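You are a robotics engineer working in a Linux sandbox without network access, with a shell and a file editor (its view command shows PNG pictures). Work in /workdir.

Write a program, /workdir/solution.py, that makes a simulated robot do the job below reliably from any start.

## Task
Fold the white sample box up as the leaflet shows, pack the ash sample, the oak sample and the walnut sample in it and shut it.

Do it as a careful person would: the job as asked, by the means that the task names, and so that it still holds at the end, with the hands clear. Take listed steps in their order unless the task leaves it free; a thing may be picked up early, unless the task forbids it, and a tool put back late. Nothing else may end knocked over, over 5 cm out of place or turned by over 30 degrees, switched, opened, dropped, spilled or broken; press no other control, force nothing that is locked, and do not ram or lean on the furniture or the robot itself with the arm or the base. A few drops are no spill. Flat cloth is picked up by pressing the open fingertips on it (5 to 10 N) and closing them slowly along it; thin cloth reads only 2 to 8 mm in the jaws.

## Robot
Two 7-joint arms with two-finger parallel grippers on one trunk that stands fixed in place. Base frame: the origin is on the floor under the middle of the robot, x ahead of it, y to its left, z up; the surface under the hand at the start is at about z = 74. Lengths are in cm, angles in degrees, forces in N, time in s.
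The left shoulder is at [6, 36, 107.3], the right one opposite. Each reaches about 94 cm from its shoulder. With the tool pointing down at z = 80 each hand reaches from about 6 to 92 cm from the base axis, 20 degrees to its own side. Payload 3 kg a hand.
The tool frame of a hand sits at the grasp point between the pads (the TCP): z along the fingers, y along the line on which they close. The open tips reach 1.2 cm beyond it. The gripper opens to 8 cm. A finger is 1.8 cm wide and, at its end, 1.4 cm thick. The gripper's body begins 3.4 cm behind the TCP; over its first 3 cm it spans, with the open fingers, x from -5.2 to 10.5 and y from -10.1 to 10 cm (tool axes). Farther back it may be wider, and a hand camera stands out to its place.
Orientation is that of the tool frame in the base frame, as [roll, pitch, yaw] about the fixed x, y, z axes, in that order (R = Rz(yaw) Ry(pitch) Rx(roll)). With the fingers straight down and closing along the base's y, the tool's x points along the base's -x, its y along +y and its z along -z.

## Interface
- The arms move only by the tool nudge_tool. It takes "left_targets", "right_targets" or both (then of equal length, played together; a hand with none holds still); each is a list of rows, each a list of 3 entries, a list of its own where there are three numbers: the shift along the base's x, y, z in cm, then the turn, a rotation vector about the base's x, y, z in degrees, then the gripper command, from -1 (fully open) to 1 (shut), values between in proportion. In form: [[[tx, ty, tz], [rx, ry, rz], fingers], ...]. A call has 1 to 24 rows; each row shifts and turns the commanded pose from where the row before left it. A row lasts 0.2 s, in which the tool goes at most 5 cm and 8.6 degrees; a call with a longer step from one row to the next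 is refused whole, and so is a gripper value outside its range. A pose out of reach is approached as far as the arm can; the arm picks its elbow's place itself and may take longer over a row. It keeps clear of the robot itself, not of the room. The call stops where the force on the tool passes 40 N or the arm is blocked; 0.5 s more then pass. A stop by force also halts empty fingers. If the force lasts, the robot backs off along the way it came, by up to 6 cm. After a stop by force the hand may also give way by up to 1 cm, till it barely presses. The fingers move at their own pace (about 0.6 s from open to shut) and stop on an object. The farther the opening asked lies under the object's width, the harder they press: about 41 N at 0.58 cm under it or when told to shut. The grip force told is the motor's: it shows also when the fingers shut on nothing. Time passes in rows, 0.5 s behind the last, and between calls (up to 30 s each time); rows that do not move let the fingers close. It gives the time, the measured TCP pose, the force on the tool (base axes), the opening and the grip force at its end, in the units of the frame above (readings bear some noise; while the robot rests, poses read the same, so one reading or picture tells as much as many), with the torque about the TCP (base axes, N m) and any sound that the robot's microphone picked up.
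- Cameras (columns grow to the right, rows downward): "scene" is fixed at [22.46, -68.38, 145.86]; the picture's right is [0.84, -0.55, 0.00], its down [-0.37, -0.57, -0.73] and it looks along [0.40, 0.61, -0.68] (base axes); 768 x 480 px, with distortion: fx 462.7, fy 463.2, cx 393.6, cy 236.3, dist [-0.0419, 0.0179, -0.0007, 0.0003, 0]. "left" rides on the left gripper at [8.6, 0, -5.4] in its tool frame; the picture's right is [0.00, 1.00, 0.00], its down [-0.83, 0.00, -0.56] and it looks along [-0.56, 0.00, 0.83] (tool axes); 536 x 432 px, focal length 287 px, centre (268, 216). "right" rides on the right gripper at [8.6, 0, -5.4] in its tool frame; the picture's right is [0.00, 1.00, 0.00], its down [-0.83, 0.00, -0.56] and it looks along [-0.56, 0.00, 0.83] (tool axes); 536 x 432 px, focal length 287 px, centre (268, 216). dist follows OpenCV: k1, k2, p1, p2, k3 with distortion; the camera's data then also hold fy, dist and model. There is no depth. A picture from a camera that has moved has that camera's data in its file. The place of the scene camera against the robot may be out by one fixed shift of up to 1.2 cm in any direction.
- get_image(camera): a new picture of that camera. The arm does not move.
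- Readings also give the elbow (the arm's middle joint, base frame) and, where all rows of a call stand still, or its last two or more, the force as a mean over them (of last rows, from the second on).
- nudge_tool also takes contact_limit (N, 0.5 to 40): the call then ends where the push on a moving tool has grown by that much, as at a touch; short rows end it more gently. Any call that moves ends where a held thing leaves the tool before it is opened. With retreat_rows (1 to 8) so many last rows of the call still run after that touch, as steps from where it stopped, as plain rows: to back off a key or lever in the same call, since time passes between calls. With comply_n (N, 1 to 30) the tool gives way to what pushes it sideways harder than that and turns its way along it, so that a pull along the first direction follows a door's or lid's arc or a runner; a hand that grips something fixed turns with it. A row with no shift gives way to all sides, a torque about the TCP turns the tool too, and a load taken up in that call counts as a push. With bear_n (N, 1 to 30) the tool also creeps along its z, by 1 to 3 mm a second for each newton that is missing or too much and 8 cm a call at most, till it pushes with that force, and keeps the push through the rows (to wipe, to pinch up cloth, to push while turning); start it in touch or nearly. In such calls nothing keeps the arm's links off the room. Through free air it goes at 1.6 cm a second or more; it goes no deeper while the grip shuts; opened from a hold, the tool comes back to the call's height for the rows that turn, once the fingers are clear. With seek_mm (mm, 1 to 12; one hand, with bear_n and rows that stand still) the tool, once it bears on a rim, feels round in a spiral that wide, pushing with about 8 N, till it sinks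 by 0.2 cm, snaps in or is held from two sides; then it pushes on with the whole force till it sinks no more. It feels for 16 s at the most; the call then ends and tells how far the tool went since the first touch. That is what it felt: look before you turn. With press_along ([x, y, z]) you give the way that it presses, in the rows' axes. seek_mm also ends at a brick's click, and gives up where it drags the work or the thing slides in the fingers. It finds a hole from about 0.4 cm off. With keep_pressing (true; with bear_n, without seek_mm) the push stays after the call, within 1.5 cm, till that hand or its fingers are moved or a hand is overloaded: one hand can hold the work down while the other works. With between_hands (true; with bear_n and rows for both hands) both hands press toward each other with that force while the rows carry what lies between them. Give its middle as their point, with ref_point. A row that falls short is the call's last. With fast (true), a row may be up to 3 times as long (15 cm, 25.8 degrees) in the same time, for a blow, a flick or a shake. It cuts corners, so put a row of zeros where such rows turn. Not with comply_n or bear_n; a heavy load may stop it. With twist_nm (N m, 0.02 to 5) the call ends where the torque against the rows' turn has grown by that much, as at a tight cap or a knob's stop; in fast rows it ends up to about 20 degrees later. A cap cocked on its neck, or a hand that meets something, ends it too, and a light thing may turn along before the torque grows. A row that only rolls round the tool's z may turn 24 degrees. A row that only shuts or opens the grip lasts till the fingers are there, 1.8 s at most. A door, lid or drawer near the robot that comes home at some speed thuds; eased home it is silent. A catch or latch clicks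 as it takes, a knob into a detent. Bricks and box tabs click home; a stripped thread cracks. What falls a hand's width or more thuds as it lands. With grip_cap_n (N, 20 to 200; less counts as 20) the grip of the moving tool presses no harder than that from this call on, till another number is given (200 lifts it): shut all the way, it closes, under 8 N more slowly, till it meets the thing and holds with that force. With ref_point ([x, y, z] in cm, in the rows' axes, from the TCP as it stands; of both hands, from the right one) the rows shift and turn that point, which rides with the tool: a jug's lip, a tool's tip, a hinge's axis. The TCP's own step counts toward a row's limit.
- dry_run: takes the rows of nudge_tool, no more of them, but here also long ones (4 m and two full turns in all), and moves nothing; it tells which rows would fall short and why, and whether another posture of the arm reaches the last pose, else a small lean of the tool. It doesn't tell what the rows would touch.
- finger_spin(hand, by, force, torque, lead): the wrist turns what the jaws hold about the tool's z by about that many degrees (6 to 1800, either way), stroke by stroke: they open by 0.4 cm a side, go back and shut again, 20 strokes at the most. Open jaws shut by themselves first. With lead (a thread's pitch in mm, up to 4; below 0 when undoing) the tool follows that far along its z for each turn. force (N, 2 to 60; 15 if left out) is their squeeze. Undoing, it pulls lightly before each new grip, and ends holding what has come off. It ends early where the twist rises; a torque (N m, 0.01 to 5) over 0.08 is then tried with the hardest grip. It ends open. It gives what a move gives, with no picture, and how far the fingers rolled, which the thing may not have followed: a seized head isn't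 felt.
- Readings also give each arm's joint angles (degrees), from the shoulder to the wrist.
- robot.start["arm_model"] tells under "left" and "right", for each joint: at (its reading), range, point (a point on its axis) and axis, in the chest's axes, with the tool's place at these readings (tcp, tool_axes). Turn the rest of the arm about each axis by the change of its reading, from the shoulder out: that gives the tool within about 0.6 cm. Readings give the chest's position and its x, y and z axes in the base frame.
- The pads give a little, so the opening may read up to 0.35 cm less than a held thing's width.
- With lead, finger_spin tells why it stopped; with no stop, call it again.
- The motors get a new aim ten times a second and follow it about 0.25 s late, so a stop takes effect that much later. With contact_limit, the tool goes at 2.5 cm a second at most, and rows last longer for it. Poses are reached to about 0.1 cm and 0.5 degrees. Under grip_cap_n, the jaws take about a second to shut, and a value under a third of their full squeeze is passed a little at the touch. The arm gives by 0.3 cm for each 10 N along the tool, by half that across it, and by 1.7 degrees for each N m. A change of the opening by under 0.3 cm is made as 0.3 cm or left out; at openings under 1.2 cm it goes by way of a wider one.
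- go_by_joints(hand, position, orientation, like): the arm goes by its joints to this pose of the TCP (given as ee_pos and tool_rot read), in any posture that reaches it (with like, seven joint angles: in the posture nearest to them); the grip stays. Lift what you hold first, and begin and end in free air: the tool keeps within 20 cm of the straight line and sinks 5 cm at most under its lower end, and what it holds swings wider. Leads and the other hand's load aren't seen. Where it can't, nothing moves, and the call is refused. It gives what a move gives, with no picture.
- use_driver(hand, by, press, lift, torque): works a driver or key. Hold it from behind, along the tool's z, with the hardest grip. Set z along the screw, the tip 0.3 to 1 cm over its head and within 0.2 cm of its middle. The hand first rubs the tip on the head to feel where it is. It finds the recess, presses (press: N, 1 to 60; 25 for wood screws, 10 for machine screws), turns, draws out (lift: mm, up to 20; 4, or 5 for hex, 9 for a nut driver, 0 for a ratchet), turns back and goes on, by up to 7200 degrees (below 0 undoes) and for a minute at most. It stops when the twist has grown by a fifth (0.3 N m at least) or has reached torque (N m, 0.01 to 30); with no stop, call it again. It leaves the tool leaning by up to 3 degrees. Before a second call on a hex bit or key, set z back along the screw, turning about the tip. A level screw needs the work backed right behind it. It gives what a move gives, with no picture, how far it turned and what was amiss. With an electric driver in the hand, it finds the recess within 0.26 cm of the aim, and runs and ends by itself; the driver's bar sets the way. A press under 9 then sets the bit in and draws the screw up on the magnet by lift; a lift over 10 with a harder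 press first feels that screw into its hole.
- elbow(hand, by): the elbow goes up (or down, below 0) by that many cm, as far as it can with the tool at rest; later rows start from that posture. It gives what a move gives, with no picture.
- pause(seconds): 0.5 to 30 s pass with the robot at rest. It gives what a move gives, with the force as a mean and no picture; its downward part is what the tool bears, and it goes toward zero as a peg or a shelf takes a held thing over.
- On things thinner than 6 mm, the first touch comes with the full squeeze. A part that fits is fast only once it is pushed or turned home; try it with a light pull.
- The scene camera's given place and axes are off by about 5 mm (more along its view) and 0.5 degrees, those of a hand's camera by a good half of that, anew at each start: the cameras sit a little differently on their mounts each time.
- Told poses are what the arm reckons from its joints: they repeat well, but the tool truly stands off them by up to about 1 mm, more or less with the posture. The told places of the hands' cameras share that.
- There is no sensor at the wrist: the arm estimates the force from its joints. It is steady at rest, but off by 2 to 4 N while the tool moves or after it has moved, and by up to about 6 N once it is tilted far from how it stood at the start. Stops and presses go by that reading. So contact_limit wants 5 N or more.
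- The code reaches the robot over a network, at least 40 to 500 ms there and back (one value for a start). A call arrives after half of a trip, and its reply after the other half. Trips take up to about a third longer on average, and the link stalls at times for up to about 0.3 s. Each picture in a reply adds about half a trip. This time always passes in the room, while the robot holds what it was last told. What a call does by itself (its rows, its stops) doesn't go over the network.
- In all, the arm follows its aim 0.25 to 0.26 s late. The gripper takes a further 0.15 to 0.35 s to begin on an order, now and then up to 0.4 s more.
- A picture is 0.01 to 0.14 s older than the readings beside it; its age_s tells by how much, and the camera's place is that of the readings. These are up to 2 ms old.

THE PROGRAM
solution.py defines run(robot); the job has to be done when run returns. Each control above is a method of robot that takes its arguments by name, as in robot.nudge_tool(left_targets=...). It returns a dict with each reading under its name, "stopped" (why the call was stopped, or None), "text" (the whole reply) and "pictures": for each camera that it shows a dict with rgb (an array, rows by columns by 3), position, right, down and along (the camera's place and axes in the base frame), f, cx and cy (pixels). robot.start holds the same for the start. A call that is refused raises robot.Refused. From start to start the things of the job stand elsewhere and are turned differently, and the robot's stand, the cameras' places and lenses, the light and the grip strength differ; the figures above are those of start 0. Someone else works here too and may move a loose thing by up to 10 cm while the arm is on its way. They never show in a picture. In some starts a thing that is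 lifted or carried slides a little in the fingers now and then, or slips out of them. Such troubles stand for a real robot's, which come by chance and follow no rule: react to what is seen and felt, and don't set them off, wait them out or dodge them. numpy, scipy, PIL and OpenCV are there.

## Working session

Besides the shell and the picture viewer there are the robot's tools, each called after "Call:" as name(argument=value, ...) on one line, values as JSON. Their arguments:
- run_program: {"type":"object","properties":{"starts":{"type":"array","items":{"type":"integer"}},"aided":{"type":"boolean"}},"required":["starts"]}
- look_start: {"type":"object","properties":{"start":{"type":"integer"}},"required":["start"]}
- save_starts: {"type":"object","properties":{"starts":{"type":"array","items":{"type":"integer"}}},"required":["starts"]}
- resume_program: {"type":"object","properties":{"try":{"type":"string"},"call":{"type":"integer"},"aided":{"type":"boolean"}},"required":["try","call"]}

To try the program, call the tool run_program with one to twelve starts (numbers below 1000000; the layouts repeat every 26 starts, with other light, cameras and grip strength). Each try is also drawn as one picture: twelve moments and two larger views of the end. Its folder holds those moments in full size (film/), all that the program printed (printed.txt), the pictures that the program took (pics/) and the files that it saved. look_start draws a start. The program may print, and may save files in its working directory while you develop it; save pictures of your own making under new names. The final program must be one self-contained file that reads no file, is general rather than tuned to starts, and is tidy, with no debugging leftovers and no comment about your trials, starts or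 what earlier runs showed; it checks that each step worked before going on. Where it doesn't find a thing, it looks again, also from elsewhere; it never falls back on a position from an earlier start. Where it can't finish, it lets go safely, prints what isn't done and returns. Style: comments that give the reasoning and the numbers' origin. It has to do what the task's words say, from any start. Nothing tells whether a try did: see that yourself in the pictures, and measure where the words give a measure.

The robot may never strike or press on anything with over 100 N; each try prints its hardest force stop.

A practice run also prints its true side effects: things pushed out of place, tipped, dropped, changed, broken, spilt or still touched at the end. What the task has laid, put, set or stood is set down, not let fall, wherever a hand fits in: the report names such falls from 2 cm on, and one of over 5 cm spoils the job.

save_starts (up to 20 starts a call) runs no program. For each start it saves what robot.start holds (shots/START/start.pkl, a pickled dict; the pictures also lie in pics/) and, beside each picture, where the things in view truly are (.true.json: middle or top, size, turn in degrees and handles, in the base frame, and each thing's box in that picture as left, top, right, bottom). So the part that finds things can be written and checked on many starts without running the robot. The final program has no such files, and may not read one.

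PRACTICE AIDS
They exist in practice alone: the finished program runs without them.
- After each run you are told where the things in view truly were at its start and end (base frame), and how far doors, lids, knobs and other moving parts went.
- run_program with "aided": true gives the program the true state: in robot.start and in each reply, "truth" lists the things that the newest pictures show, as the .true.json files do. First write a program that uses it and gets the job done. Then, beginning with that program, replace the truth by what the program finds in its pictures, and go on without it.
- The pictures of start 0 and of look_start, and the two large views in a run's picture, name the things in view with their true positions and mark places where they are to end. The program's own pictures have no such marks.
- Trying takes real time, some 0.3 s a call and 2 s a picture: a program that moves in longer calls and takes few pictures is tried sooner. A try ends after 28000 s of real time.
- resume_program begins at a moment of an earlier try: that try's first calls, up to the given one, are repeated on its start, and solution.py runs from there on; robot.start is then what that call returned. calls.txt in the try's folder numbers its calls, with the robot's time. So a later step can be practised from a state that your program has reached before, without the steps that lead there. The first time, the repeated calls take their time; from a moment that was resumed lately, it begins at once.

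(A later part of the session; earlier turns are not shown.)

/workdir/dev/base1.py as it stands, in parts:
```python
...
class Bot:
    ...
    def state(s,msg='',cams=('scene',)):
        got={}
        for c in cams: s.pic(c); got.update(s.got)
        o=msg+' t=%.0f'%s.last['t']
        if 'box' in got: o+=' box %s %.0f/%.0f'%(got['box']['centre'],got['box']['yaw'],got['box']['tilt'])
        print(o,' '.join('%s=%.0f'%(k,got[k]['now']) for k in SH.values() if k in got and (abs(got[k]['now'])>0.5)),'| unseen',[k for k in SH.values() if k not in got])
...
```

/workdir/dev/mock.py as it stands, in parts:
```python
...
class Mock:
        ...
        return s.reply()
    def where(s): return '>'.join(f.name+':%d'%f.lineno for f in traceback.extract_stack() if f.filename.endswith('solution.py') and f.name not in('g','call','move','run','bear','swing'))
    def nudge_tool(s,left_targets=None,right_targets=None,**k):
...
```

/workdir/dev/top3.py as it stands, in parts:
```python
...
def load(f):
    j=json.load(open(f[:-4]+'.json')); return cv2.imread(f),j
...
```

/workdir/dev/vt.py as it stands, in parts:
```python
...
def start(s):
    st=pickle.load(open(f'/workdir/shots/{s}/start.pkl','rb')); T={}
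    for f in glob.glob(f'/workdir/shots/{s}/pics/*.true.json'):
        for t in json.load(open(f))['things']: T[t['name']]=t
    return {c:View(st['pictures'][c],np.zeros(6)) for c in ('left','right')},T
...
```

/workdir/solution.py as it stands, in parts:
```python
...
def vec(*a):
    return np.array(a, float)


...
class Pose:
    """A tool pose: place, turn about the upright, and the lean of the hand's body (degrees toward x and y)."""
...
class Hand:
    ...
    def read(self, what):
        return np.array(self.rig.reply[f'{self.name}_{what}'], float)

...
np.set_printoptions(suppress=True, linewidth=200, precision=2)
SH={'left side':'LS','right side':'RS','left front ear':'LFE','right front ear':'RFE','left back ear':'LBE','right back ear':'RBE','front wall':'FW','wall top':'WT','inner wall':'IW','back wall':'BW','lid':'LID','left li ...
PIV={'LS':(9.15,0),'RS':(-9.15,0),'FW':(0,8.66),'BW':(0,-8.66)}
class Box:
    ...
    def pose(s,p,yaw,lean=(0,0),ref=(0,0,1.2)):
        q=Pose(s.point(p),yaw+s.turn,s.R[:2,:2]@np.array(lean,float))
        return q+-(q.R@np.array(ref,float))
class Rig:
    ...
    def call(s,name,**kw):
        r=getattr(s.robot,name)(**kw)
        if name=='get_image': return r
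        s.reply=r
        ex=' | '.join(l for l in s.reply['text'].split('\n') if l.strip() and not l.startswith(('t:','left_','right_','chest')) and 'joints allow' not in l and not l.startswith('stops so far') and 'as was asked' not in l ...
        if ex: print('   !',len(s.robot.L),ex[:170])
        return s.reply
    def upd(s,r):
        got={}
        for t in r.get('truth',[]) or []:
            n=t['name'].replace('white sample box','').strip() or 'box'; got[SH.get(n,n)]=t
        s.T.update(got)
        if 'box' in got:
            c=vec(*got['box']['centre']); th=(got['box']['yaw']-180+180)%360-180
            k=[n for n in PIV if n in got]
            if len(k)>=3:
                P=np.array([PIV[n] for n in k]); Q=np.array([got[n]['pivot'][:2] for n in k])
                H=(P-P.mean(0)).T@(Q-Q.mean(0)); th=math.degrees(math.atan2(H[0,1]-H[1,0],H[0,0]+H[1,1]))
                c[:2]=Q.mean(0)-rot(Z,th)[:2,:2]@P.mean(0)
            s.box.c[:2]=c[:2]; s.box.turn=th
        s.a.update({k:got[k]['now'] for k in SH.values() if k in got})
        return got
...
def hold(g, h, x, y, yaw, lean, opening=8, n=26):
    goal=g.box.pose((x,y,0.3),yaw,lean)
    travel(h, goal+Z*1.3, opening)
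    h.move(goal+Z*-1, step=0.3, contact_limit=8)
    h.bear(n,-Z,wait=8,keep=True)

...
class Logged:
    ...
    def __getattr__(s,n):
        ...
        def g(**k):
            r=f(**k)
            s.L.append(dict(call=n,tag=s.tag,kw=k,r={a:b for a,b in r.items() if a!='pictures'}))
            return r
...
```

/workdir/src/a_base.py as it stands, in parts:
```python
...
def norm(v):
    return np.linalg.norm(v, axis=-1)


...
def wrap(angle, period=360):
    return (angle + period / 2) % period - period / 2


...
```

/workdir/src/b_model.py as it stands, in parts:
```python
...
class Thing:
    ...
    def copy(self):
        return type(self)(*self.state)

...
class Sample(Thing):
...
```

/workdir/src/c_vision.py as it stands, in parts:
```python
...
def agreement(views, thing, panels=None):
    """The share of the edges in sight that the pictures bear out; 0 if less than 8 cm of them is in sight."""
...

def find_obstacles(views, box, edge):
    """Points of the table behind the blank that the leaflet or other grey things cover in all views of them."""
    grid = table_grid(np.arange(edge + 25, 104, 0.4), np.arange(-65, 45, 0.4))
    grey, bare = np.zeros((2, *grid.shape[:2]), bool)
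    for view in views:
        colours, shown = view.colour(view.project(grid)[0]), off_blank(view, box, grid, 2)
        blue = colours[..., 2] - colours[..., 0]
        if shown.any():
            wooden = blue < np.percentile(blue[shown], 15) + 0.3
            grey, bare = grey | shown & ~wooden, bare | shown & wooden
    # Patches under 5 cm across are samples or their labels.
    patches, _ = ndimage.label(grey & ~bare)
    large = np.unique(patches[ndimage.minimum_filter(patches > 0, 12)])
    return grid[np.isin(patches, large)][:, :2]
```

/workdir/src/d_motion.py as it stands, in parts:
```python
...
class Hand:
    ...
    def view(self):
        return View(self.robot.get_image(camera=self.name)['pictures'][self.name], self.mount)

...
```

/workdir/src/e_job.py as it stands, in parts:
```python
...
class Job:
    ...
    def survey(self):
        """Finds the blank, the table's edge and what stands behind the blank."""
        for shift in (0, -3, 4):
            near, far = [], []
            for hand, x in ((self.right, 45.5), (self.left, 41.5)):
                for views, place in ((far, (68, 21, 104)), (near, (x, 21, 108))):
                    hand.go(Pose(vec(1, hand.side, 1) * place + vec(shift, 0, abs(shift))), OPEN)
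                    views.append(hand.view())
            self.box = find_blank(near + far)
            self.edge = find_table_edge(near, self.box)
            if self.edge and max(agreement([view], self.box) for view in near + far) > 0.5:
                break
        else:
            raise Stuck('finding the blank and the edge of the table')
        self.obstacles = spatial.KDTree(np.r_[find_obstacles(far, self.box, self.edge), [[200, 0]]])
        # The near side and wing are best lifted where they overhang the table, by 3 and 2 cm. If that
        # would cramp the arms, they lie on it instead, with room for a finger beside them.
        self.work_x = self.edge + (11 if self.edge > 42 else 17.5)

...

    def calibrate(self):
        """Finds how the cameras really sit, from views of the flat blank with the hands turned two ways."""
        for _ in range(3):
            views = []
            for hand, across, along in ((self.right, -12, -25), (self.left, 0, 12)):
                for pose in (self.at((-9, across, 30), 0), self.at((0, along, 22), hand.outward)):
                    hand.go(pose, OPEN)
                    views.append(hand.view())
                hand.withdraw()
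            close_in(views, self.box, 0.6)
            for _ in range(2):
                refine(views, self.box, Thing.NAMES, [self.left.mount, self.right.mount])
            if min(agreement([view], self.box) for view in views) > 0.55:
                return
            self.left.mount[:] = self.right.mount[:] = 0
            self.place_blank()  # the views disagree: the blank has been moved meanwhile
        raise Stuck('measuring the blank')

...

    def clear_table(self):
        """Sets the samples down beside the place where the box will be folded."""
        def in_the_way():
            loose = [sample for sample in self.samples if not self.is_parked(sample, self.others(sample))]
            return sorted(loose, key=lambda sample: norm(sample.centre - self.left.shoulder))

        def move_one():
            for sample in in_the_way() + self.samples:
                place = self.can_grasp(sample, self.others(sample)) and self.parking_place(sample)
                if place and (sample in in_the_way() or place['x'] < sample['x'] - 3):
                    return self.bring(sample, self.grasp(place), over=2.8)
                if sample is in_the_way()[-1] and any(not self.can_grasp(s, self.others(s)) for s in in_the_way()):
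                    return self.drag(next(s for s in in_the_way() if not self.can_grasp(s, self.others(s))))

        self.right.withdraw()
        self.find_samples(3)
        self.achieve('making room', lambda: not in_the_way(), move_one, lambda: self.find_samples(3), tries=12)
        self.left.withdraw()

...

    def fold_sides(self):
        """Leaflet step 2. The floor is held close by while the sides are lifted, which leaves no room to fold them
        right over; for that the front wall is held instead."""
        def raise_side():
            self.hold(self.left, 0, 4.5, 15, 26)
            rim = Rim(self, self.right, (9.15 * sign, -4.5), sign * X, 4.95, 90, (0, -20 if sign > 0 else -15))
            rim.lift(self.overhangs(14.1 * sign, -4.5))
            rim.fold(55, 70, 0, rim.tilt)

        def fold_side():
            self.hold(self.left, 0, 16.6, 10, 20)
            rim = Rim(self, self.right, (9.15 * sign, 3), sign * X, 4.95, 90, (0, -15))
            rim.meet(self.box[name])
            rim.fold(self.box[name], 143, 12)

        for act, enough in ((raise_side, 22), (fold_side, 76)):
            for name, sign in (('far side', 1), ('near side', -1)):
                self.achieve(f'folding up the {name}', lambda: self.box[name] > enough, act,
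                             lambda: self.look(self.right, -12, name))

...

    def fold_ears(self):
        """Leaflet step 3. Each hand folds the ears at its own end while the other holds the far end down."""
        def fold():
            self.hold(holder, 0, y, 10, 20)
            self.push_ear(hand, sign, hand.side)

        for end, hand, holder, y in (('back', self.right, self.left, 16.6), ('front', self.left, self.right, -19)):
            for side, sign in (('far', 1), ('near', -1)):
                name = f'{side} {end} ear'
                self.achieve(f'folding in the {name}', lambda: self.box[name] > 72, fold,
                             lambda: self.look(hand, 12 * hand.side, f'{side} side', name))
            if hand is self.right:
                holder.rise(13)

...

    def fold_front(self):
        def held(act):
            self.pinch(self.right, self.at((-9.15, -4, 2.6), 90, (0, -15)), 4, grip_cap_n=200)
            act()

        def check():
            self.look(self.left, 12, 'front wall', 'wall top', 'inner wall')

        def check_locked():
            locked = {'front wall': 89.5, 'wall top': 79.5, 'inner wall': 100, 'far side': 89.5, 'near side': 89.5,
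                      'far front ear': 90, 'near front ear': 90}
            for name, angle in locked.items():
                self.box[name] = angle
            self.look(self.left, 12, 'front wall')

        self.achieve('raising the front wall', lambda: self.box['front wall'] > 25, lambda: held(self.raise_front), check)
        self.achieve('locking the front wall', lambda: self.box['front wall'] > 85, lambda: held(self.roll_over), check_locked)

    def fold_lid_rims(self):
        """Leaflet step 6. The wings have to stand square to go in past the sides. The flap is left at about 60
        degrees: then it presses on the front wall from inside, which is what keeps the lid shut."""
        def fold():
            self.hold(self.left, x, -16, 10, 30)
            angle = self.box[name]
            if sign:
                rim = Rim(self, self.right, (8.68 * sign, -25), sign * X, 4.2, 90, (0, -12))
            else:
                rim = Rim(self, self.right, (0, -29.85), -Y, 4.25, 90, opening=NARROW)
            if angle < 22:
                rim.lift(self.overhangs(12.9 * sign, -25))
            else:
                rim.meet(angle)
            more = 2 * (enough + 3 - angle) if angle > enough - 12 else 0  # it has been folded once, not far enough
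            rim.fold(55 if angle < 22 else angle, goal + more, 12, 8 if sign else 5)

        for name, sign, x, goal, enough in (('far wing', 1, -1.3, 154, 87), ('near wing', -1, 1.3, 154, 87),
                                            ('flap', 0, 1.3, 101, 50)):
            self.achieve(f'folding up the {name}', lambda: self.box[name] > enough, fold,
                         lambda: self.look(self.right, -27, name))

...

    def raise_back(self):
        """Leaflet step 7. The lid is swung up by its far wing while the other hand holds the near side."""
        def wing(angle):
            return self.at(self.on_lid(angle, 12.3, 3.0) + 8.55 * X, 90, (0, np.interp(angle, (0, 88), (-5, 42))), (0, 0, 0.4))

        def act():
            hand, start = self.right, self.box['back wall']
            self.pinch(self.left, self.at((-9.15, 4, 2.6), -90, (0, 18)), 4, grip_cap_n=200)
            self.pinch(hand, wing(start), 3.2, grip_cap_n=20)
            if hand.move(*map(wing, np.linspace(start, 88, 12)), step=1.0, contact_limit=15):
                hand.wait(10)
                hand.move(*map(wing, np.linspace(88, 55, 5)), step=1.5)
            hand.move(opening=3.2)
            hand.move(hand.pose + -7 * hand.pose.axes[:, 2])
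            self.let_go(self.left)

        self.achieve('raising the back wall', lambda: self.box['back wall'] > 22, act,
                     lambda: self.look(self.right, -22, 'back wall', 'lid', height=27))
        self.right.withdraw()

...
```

```bash
cd /workdir && cat > dev/wrap.py <<'E'


# ======================= development wrapper (not part of the final program) =======================
import base64, pickle, sys, time, traceback
np.set_printoptions(suppress=True, linewidth=200, precision=1)
_SHORT = {'far side': 'FS', 'near side': 'NS', 'far back ear': 'FBE', 'near back ear': 'NBE', 'far front ear': 'FFE',
          'near front ear': 'NFE', 'front wall': 'FW', 'wall top': 'WT', 'inner wall': 'IW', 'back wall': 'BW',
          'lid': 'LID', 'far wing': 'FWG', 'near wing': 'NWG', 'flap': 'FL'}
_PIV = {'far side': (9.15, 0), 'near side': (-9.15, 0), 'front wall': (0, 8.66), 'back wall': (0, -8.66)}


class _Logged:
    def __init__(s, r):
        s._r = r; s.start = r.start; s.Refused = r.Refused; s.L = []; s.T = {}; s.fresh = {}; s.t = r.start.get('t', 0)
        s.out = open('trace.txt', 'w'); s.base = _BASE; s.fits = []; s.states = {}

    def note(s, *a):
        print('[%d %.0fs]' % (s.base + len(s.L), s.t), *a, file=s.out, flush=True)

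    def where(s):
        return '>'.join(f.name + (':%d' % f.lineno if i == 0 else '') for i, f in reversed(list(enumerate(reversed(
            [f for f in traceback.extract_stack() if f.filename.endswith('solution.py') and not f.name.startswith(('_', '<'))
             and f.name not in ('move', 'run', 'where', 'achieve', 'press')])))))

    def __getattr__(s, n):
        f = getattr(s._r, n)

        def _g(**k):
            try:
                r = f(**k)
            except s.Refused as e:
                s.note('REFUSED', n, s.where(), str(e)[:150]); raise
            s.t = r.get('t', s.t)
            s.L.append(dict(call=n, tag=s.where(), kw=k, r={a: b for a, b in r.items() if a != 'pictures'}))
            if n == 'get_image':
                s.fresh = {t['name'].replace('white sample box', '').strip().replace('left', 'far').replace('right', 'near')
                           .replace('lid wing', 'wing').replace('lid flap', 'flap') or 'box': t for t in r.get('truth') or []}
                s.T.update(s.fresh)
            else:
                ex = ' | '.join(l for l in r['text'].split('\n') if l.strip() and not l.startswith(('t:', 'left_', 'right_', 'chest', 'stops so far'))
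                                and 'joints allow' not in l and 'as was asked' not in l)
                touch = r['stopped'] and k.get('contact_limit', 40) <= 8 and 'push' in str(r['stopped']) + 'push'
                if ex and not touch: s.note('  !', s.where(), ex[:150])
            return r
        return _g

    def true_box(s):
        g = s.fresh
        if 'box' not in g: return None
        c = vec(*g['box']['centre'][:2]); th = wrap(g['box']['yaw'] - 180)
        k = [n for n in _PIV if n in g]
        if len(k) >= 3:
            P = np.array([_PIV[n] for n in k]); Q = np.array([g[n]['pivot'][:2] for n in k])
            H = (P - P.mean(0)).T @ (Q - Q.mean(0)); th = math.degrees(math.atan2(H[0, 1] - H[1, 0], H[0, 0] + H[1, 1]))
        return vec(*c, th)


def _fit(self, view, panels=(), *a, **k):
    r = _R; before = self.box.state.copy(); t0 = time.process_time()
    ok = _real_fit(self, view, panels, *a, **k); b = self.box; tb = r.true_box()
    r.fits.append(dict(call=r.base + len(r.L), before=before, after=b.state.copy(), mount=view.mount.copy(), panels=panels, ok=ok,
                       truth=dict(r.fresh), true_box=tb, pic={a: v for a, v in view.picture.items() if a != 'rgb'}))
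    r.note('fit', 'ok' if ok else 'FAIL', 'ag %.2f' % agreement([view], b), b.state[:3], *(['err', np.array2string(b.state[:3] - tb, precision=2)] if tb is not None else []),
           *['%s=%.0f%s(%.2f)' % (_SHORT[p], b[p], '/%.0f' % r.fresh[p]['now'] if p in r.fresh else '', agreement([view], b, [p])) for p in panels],
           *['~%s=%.0f/%.0f' % (_SHORT[p], b[p], r.fresh[p]['now']) for p in PANELS if p not in panels and p in r.fresh and abs(b[p] - r.fresh[p]['now']) > 4],
           'TILT %s' % r.fresh['box']['tilt'] if r.fresh.get('box', {}).get('tilt') else '', 'cpu %.1f' % (time.process_time() - t0))
    return ok


def _samples_in(view, *a, **k):
    t0 = time.process_time(); found = _real_samples_in(view, *a, **k); o = []
    for s in found:
        ts = [t for n, t in _R.fresh.items() if n.endswith(' sample')]
        t = min(ts, key=lambda t: norm(s.state[:2] - t['centre'][:2]), default=None)
        o.append('%s fit %.2f' % (s.state, s.fit) + (' %s err %s' % (t['name'][0], vec(*(s.state[:2] - t['centre'][:2]), wrap(s['turn'] - t['yaw'], 180))) if t else ''))
    _R.note('samples', '; '.join(o), 'cpu %.1f' % (time.process_time() - t0))
    return found


def _stage(name):
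    real = getattr(Job, name)

    def _s(self):
        r = _R
        if _FIRST and not r.states and name != _FIRST: return
        if _FIRST and not r.states:
            st = pickle.loads(base64.b64decode(_STATE))
            self.box = Box(*st['box']); self.edge = st['edge']; self.work_x = st['work_x']; self.obstacles = spatial.KDTree(st['obstacles'])
            self.samples = [Sample(*x) for x in st['samples']]
            for h in (self.left, self.right):
                h.mount[:], p, h.opening = st[h.name]; h.pose = Pose(*p)
        if r.states.get('stop'): return
        r.states[name] = _snap(self)
        r.note('##', name)
        try:
            real(self)
        finally:
            r.states['end'] = _snap(self)
        if name == 'survey':
            o = self.obstacles.data[:-1]; tb = r.true_box()
            r.note('box', self.box.state[:3], tb, 'edge %.1f' % self.edge, 'obstacles', len(o), *([o.min(0), o.max(0)] if len(o) else []))
        if name == 'calibrate':
            r.note('box', self.box.state[:3], r.true_box(), 'mounts', *[np.array2string(h.mount, precision=2) for h in (self.left, self.right)])
        if name == _LAST:
            r.states['stop'] = True
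            if _HALT: raise _Halt
    _s.__name__ = name
    setattr(Job, name, _s)


class _Halt(Exception):
    pass


def _snap(job):
    if job.box is None: return dict(call=_R.base + len(_R.L))
    return dict(call=_R.base + len(_R.L), box=job.box.state.tolist(), edge=job.edge, work_x=job.work_x,
                obstacles=job.obstacles.data[::3].round(1).tolist() if job.obstacles else None, samples=[s.state.tolist() for s in job.samples],
                **{h.name: (h.mount.tolist(), (h.pose.p.tolist(), h.pose.yaw, h.pose.lean.tolist()), h.opening) for h in (job.left, job.right)})


_real_fit, Job.fit = Job.fit, _fit
_real_samples_in, samples_in = samples_in, _samples_in
for _n in ('survey', 'clear_table', 'place_blank', 'calibrate', 'fold_sides', 'fold_ears', 'fold_front', 'fold_lid_rims', 'raise_back', 'pack', 'shut'):
    _stage(_n)
_run = run


def run(robot):
    global _R
    _R = _Logged(robot)
    try:
        _run(_R)
    except _Halt:
        pass
    finally:
        _R.note('## end')
        pickle.dump(_R.L, open('log.pkl', 'wb')); pickle.dump(dict(fits=_R.fits, states=_R.states, base=_R.base), open('state.pkl', 'wb'))
E
cat > src/mk.py <<'E'
"""mk.py final | mk.py dev [last=STAGE] [from=RUN:STAGE]"""
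import sys, glob, pickle, base64, py_compile
src=''.join(open(f).read() for f in sorted(glob.glob('/workdir/src/[a-e]_*.py')))
if sys.argv[1]=='dev':
    o=dict(a.split('=') for a in sys.argv[2:]); first=state=None; base=0
    if 'from' in o:
        run,first=o['from'].split(':'); d=glob.glob('/workdir/runs/'+run+'*')[0]
        st=pickle.load(open(d+'/state.pkl','rb'))['states'][o.get('state',first)]; base=st['call']; state=base64.b64encode(pickle.dumps(st)).decode()
        print('resume',d.split('/')[-1],'call',base)
    src+='\n\n_FIRST,_LAST,_STATE,_BASE,_HALT=%r,%r,%r,%r,True\n'%(first,o.get('last'),state,base)+open('/workdir/dev/wrap.py').read()
    if 'extra' in o: src+=open(o['extra']).read()
open('/workdir/solution.py','w').write(src); py_compile.compile('/workdir/solution.py',doraise=True)
E
cat > dev/tr.sh <<'E'
# tr.sh RUNPREFIX... : show traces
for r in "$@"; do for d in /workdir/runs/$r*; do echo "== $(basename $d)"; cut -c1-${W:-210} $d/trace.txt | grep -E "${G:-.}"; done; done
E
python3 src/mk.py dev last=survey
```

```text
(no output)
```

Call:
run_program(starts=[0,1,8,18], aided=true)

```text
start 0: the program ran to its end; ended at 18 s after 15 calls; force stops 0; side effects: none; picture: runs/040_start0/film.png
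truly, at the start (base frame, cm): white sample box middle [65.9, -13.1, 74.1], turned 166.0 degrees; ash sample middle [54.9, 17.3, 74.8], turned -93.0 degrees; white sample box inside top [65.9, -13.2, 74.3], turned 166.0 degrees; oak sample middle [68.1, 15.6, 74.8], turned -70.0 degrees; walnut sample middle [89.3, 14.6, 74.8], turned -94.0 degrees; white sample box right back ear middle [51.9, -20.9, 74.1], turned to 0.0 degrees (shut 90.0, open 0.0); white sample box right lid wing middle [50.2, -31.8, 74.1], turned to 0.0 degrees (shut 90.0, open 0.0); white sample box right side middle [54.7, -10.2, 74.1], turned to 0.0 degrees (shut 90.0, open 0.0); white sample box back wall middle [63.2, -23.8, 74.1], turned to -0.0 degrees (shut 90.0, open 0.0); white sample box lid middle [60.5, -34.1, 74.1], turned to 0.0 degrees (shut 90.0, open 0.0); white sample box right front ear middle [57.5, 0.7, 74.1], turned to -0.0 degrees (shut 90.0, open 0.0); white sample box inner wall middle [70.1, 3.1, 74.1], turned to -0.0 degrees (shut 90.0, open 0.0); white sample box lid flap middle [58.0, -43.9, 74.1], turned to 0.0 degrees (shut 90.0, open 0.0); white sample box wall top middle [69.4, 0.4, 74.1], turned to -0.0 degrees (shut 90.0, open 0.0); white sample box left back ear middle [74.4, -26.7, 74.1], turned to 0.0 degrees (shut 90.0, open 0.0); white sample box left lid wing middle [70.7, -37.1, 74.1], turned to 0.0 degrees (shut 90.0, open 0.0)
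truly, at the end (base frame, cm): white sample box middle [65.9, -13.1, 74.1], turned 166.0 degrees; ash sample middle [54.9, 17.3, 74.8], turned -93.0 degrees; white sample box inside top [65.9, -13.2, 74.3], turned 166.0 degrees; oak sample middle [68.1, 15.6, 74.8], turned -70.0 degrees; walnut sample middle [89.3, 14.6, 74.8], turned -94.0 degrees; white sample box right back ear middle [51.9, -20.9, 74.1], turned to 0.0 degrees (shut 90.0, open 0.0); white sample box right lid wing middle [50.2, -31.8, 74.1], turned to 0.0 degrees (shut 90.0, open 0.0); white sample box right side middle [54.7, -10.2, 74.1], turned to 0.0 degrees (shut 90.0, open 0.0); white sample box back wall middle [63.2, -23.8, 74.1], turned to -0.0 degrees (shut 90.0, open 0.0); white sample box lid middle [60.5, -34.1, 74.1], turned to 0.0 degrees (shut 90.0, open 0.0); white sample box right front ear middle [57.5, 0.7, 74.1], turned to -0.0 degrees (shut 90.0, open 0.0); white sample box lid flap middle [58.0, -43.9, 74.1], turned to 0.0 degrees (shut 90.0, open 0.0); white sample box left back ear middle [74.4, -26.7, 74.1], turned to 0.0 degrees (shut 90.0, open 0.0)
truly, parts that move: white sample box right back ear turns from 90 (shut) to 0 (open) degrees: 0 at the start, 0 to 0 on the way, 0 at the end; white sample box right lid wing turns from 90 (shut) to 0 (open) degrees: 0 at the start, 0 to 0 on the way, 0 at the end; white sample box right side turns from 90 (shut) to 0 (open) degrees: 0 at the start, 0 to 0 on the way, 0 at the end; white sample box back wall turns from 90 (shut) to 0 (open) degrees: -0 at the start, -0 to -0 on the way, -0 at the end; white sample box lid turns from 90 (shut) to 0 (open) degrees: 0 at the start, 0 to 0 on the way, 0 at the end; white sample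 box right front ear turns from 90 (shut) to 0 (open) degrees: -0 at the start, -0 to -0 on the way, -0 at the end; white sample box inner wall turns from 90 (shut) to 0 (open) degrees: -0 at the start, -0 to -0 on the way, -0 at the end; white sample box lid flap turns from 90 (shut) to 0 (open) degrees: 0 at the start, 0 to 0 on the way, 0 at the end

start 1: the program ran to its end; ended at 17 s after 15 calls; force stops 0; side effects: none; picture: runs/040_start1/film.png
truly, at the start (base frame, cm): white sample box middle [66.2, -1.2, 74.1], turned 133.0 degrees; ash sample middle [46.1, 34.1, 74.8], turned -84.0 degrees; white sample box inside top [66.1, -1.3, 74.3], turned 133.0 degrees; oak sample middle [53.5, 22.4, 74.8], turned -17.0 degrees; walnut sample middle [83.2, 24.0, 74.8], turned 80.0 degrees; white sample box right lid wing middle [42.9, -8.4, 74.1], turned to 0.0 degrees (shut 90.0, open 0.0); white sample box right back ear middle [50.2, -0.2, 74.1], turned to 0.0 degrees (shut 90.0, open 0.0); white sample box lid middle [50.3, -16.0, 74.1], turned to 0.0 degrees (shut 90.0, open 0.0); white sample box back wall middle [58.1, -8.8, 74.1], turned to -0.0 degrees (shut 90.0, open 0.0); white sample box lid flap middle [42.9, -22.9, 74.1], turned to 0.0 degrees (shut 90.0, open 0.0); white sample box right side middle [58.3, 7.3, 74.1], turned to 0.0 degrees (shut 90.0, open 0.0); white sample box left lid wing middle [57.3, -24.0, 74.1], turned to 0.0 degrees (shut 90.0, open 0.0); white sample box right front ear middle [66.6, 14.9, 74.1], turned to -0.0 degrees (shut 90.0, open 0.0); white sample box left back ear middle [66.0, -17.3, 74.1], turned to 0.0 degrees (shut 90.0, open 0.0); white sample box left side middle [74.2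, -9.7, 74.1], turned to 0.0 degrees (shut 90.0, open 0.0); white sample box front wall middle [74.4, 6.4, 74.1], turned to -0.0 degrees (shut 90.0, open 0.0)
truly, at the end (base frame, cm): white sample box middle [66.2, -1.2, 74.1], turned 133.0 degrees; ash sample middle [46.1, 34.1, 74.8], turned -84.0 degrees; white sample box inside top [66.1, -1.3, 74.3], turned 133.0 degrees; oak sample middle [53.5, 22.4, 74.8], turned -17.0 degrees; walnut sample middle [83.2, 24.0, 74.8], turned 80.0 degrees; white sample box lid flap middle [42.9, -22.9, 74.1], turned to 0.0 degrees (shut 90.0, open 0.0); white sample box lid middle [50.3, -16.0, 74.1], turned to 0.0 degrees (shut 90.0, open 0.0); white sample box left lid wing middle [57.3, -24.0, 74.1], turned to 0.0 degrees (shut 90.0, open 0.0); white sample box right lid wing middle [42.9, -8.4, 74.1], turned to 0.0 degrees (shut 90.0, open 0.0); white sample box back wall middle [58.1, -8.8, 74.1], turned to -0.0 degrees (shut 90.0, open 0.0); white sample box left back ear middle [66.0, -17.3, 74.1], turned to 0.0 degrees (shut 90.0, open 0.0); white sample box right back ear middle [50.2, -0.2, 74.1], turned to 0.0 degrees (shut 90.0, open 0.0); white sample box right side middle [58.3, 7.3, 74.1], turned to 0.0 degrees (shut 90.0, open 0.0); white sample box right front ear middle [66.6, 14.9, 74.1], turned to -0.0 degrees (shut 90.0, open 0.0)
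truly, parts that move: white sample box right lid wing turns from 90 (shut) to 0 (open) degrees: 0 at the start, 0 to 0 on the way, 0 at the end; white sample box right back ear turns from 90 (shut) to 0 (open) degrees: 0 at the start, 0 to 0 on the way, 0 at the end; white sample box lid turns from 90 (shut) to 0 (open) degrees: 0 at the start, 0 to 0 on the way, 0 at the end; white sample box back wall turns from 90 (shut) to 0 (open) degrees: -0 at the start, -0 to -0 on the way, -0 at the end; white sample box lid flap turns from 90 (shut) to 0 (open) degrees: 0 at the start, 0 to 0 on the way, 0 at the end; white sample box right side turns from 90 (shut) to 0 (open) degrees: 0 at the start, 0 to 0 on the way, 0 at the end; white sample box left lid wing turns from 90 (shut) to 0 (open) degrees: 0 at the start, 0 to 0 on the way, 0 at the end; white sample box right front ear turns from 90 (shut) to 0 (open) degrees: -0 at the start, -0 to -0 on the way, -0 at the end

start 8: the program ran to its end; ended at 22 s after 16 calls; force stops 0; side effects: none; picture: runs/040_start8/film.png
truly, at the start (base frame, cm): white sample box middle [71.3, -13.1, 74.1], turned -171.0 degrees; ash sample middle [67.2, 24.8, 74.8], turned 87.0 degrees; white sample box inside top [71.3, -13.3, 74.3], turned -171.0 degrees; oak sample middle [59.1, 7.8, 74.8], turned 23.0 degrees; walnut sample middle [84.0, 17.2, 74.8], turned -154.0 degrees; white sample box right back ear middle [61.6, -25.8, 74.1], turned to 0.0 degrees (shut 90.0, open 0.0); white sample box right side middle [59.8, -14.9, 74.1], turned to 0.0 degrees (shut 90.0, open 0.0); white sample box right lid wing middle [64.3, -36.5, 74.1], turned to 0.0 degrees (shut 90.0, open 0.0); white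 sample box back wall middle [73.0, -24.1, 74.1], turned to -0.0 degrees (shut 90.0, open 0.0); white sample box right front ear middle [58.1, -3.8, 74.1], turned to -0.0 degrees (shut 90.0, open 0.0); white sample box lid middle [74.7, -34.6, 74.1], turned to 0.0 degrees (shut 90.0, open 0.0); white sample box front wall middle [69.6, -2.1, 74.1], turned to -0.0 degrees (shut 90.0, open 0.0); white sample box wall top middle [69.1, 0.7, 74.1], turned to -0.0 degrees (shut 90.0, open 0.0); white sample box lid flap middle [76.3, -44.6, 74.1], turned to 0.0 degrees (shut 90.0, open 0.0); white sample box left back ear middle [84.5, -22.2, 74.1], turned to 0.0 degrees (shut 90.0, open 0.0); white sample box inner wall middle [68.7, 3.4, 74.1], turned to -0.0 degrees (shut 90.0, open 0.0)
truly, at the end (base frame, cm): white sample box middle [71.3, -13.1, 74.1], turned -171.0 degrees; ash sample middle [67.2, 24.8, 74.8], turned 87.0 degrees; white sample box inside top [71.3, -13.3, 74.3], turned -171.0 degrees; oak sample middle [59.1, 7.8, 74.8], turned 23.0 degrees; walnut sample middle [84.0, 17.2, 74.8], turned -154.0 degrees; white sample box right side middle [59.8, -14.9, 74.1], turned to 0.0 degrees (shut 90.0, open 0.0); white sample box right back ear middle [61.6, -25.8, 74.1], turned to 0.0 degrees (shut 90.0, open 0.0); white sample box right front ear middle [58.1, -3.8, 74.1], turned to -0.0 degrees (shut 90.0, open 0.0); white sample box right lid wing middle [64.3, -36.5, 74.1], turned to 0.0 degrees (shut 90.0, open 0.0); white sample box back wall middle [73.0, -24.1, 74.1], turned to -0.0 degrees (shut 90.0, open 0.0)
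truly, parts that move: white sample box right back ear turns from 90 (shut) to 0 (open) degrees: 0 at the start, 0 to 0 on the way, 0 at the end; white sample box right side turns from 90 (shut) to 0 (open) degrees: 0 at the start, 0 to 0 on the way, 0 at the end; white sample box right lid wing turns from 90 (shut) to 0 (open) degrees: 0 at the start, 0 to 0 on the way, 0 at the end; white sample box back wall turns from 90 (shut) to 0 (open) degrees: -0 at the start, -0 to -0 on the way, -0 at the end; white sample box right front ear turns from 90 (shut) to 0 (open) degrees: -0 at the start, -0 to -0 on the way, -0 at the end; white sample box lid turns from 90 (shut) to 0 (open) degrees: 0 at the start, 0 to 0 on the way, 0 at the end; white sample box front wall turns from 90 (shut) to 0 (open) degrees: -0 at the start, -0 to -0 on the way, -0 at the end; white sample box wall top turns from 90 (shut) to 0 (open) degrees: -0 at the start, -0 to -0 on the way, -0 at the end

start 18: the program ran to its end; ended at 20 s after 15 calls; force stops 0; side effects: none; picture: runs/040_start18/film.png
truly, at the start (base frame, cm): white sample box middle [70.2, -5.5, 74.1], turned -163.0 degrees; ash sample middle [62.6, 22.2, 74.8], turned 89.0 degrees; white sample box inside top [70.3, -5.6, 74.3], turned -163.0 degrees; oak sample middle [70.3, 26.2, 74.8], turned -90.0 degrees; walnut sample middle [92.1, 29.4, 74.8], turned -119.0 degrees; white sample box right side middle [59.1, -8.9, 74.1], turned to 0.0 degrees (shut 90.0, open 0.0); white sample box inner wall middle [65.3, 10.5, 74.1], turned to -0.0 degrees (shut 90.0, open 0.0); white sample box right front ear middle [55.8, 1.8, 74.1], turned to -0.0 degrees (shut 90.0, open 0.0); white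 sample box wall top middle [66.1, 7.8, 74.1], turned to -0.0 degrees (shut 90.0, open 0.0); white sample box right back ear middle [62.4, -19.5, 74.1], turned to 0.0 degrees (shut 90.0, open 0.0); white sample box front wall middle [66.9, 5.2, 74.1], turned to -0.0 degrees (shut 90.0, open 0.0); white sample box back wall middle [73.5, -16.1, 74.1], turned to -0.0 degrees (shut 90.0, open 0.0); white sample box right lid wing middle [66.6, -29.7, 74.1], turned to 0.0 degrees (shut 90.0, open 0.0); white sample box left front ear middle [77.9, 8.7, 74.1], turned to -0.0 degrees (shut 90.0, open 0.0)
truly, at the end (base frame, cm): white sample box middle [70.2, -5.5, 74.1], turned -163.0 degrees; ash sample middle [62.6, 22.2, 74.8], turned 89.0 degrees; white sample box inside top [70.3, -5.6, 74.3], turned -163.0 degrees; oak sample middle [70.3, 26.2, 74.8], turned -90.0 degrees; walnut sample middle [92.1, 29.4, 74.8], turned -119.0 degrees; white sample box right back ear middle [62.4, -19.5, 74.1], turned to 0.0 degrees (shut 90.0, open 0.0); white sample box right side middle [59.1, -8.9, 74.1], turned to 0.0 degrees (shut 90.0, open 0.0); white sample box right lid wing middle [66.6, -29.7, 74.1], turned to 0.0 degrees (shut 90.0, open 0.0); white sample box right front ear middle [55.8, 1.8, 74.1], turned to -0.0 degrees (shut 90.0, open 0.0); white sample box inner wall middle [65.3, 10.5, 74.1], turned to -0.0 degrees (shut 90.0, open 0.0); white sample box wall top middle [66.1, 7.8, 74.1], turned to -0.0 degrees (shut 90.0, open 0.0); white sample box back wall middle [73.5, -16.1, 74.1], turned to -0.0 degrees (shut 90.0, open 0.0)
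truly, parts that move: white sample box right side turns from 90 (shut) to 0 (open) degrees: 0 at the start, 0 to 0 on the way, 0 at the end; white sample box inner wall turns from 90 (shut) to 0 (open) degrees: -0 at the start, -0 to -0 on the way, -0 at the end; white sample box right front ear turns from 90 (shut) to 0 (open) degrees: -0 at the start, -0 to -0 on the way, -0 at the end; white sample box wall top turns from 90 (shut) to 0 (open) degrees: -0 at the start, -0 to -0 on the way, -0 at the end; white sample box right back ear turns from 90 (shut) to 0 (open) degrees: 0 at the start, 0 to 0 on the way, 0 at the end; white sample box front wall turns from 90 (shut) to 0 (open) degrees: -0 at the start, -0 to -0 on the way, -0 at the end; white sample box back wall turns from 90 (shut) to 0 (open) degrees: -0 at the start, -0 to -0 on the way, -0 at the end; white sample box right lid wing turns from 90 (shut) to 0 (open) degrees: 0 at the start, 0 to 0 on the way, 0 at the end
```

```bash
cd /workdir && sh dev/tr.sh 040; cat runs/040_start8/calls.txt | tr '\n' ';'; python3 - <<'E'
import cv2,glob,numpy as np
ims=[cv2.resize(cv2.imread(f)[:300],None,fx=0.7,fy=0.7,interpolation=cv2.INTER_AREA) for s in (0,1,8,18) for f in sorted(glob.glob(f'runs/040_start{s}/pics/*.png')) if not f.split('/')[-1].startswith('000')]
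print(len(ims))
cv2.imwrite('v/a.png',np.vstack([np.hstack(ims[i:i+4]) for i in range(0,16,4)]))
E
```

```text
== 040_start0
[0 0s] ## survey
[15 18s] box [ 66.1 -13.  -14.9] [ 65.9 -13.1 -14. ] edge 48.8 obstacles 3237 [ 86.2 -45.8] [99.   1.4]
[15 18s] ## end
== 040_start1
[0 0s] ## survey
[15 17s] box [ 66.2  -1.6 -47.3] [ 66.2  -1.2 -47. ] edge 39.0 obstacles 4634 [ 85.6 -65. ] [98.8 23.8]
[15 17s] ## end
== 040_start18
[0 0s] ## survey
[15 20s] box [70.2 -6.1 17.2] [70.2 -5.5 17. ] edge 54.0 obstacles 543 [ 91.8 -22.2] [98.6  0.2]
[15 20s] ## end
== 040_start8
[0 0s] ## survey
[16 21s] box [ 71.4 -12.9   8.8] [ 71.3 -13.1   9. ] edge 49.1 obstacles 2469 [ 88.1 -49. ] [98.9 -2.2]
[16 21s] ## end
1 1.4 s nudge_tool;2 4.3 s go_by_joints;3 5.5 s nudge_tool;4 5.8 s get_image;5 7.0 s nudge_tool;6 9.3 s go_by_joints;7 10.4 s nudge_tool;8 10.7 s get_image;9 11.8 s nudge_tool;10 15.0 s go_by_joints;11 16.1 s nudge_tool;12 16.4 s get_image;13 17.5 s nudge_tool;14 19.9 s go_by_joints;15 21.1 s nudge_tool;16 21.3 s get_image;16
```

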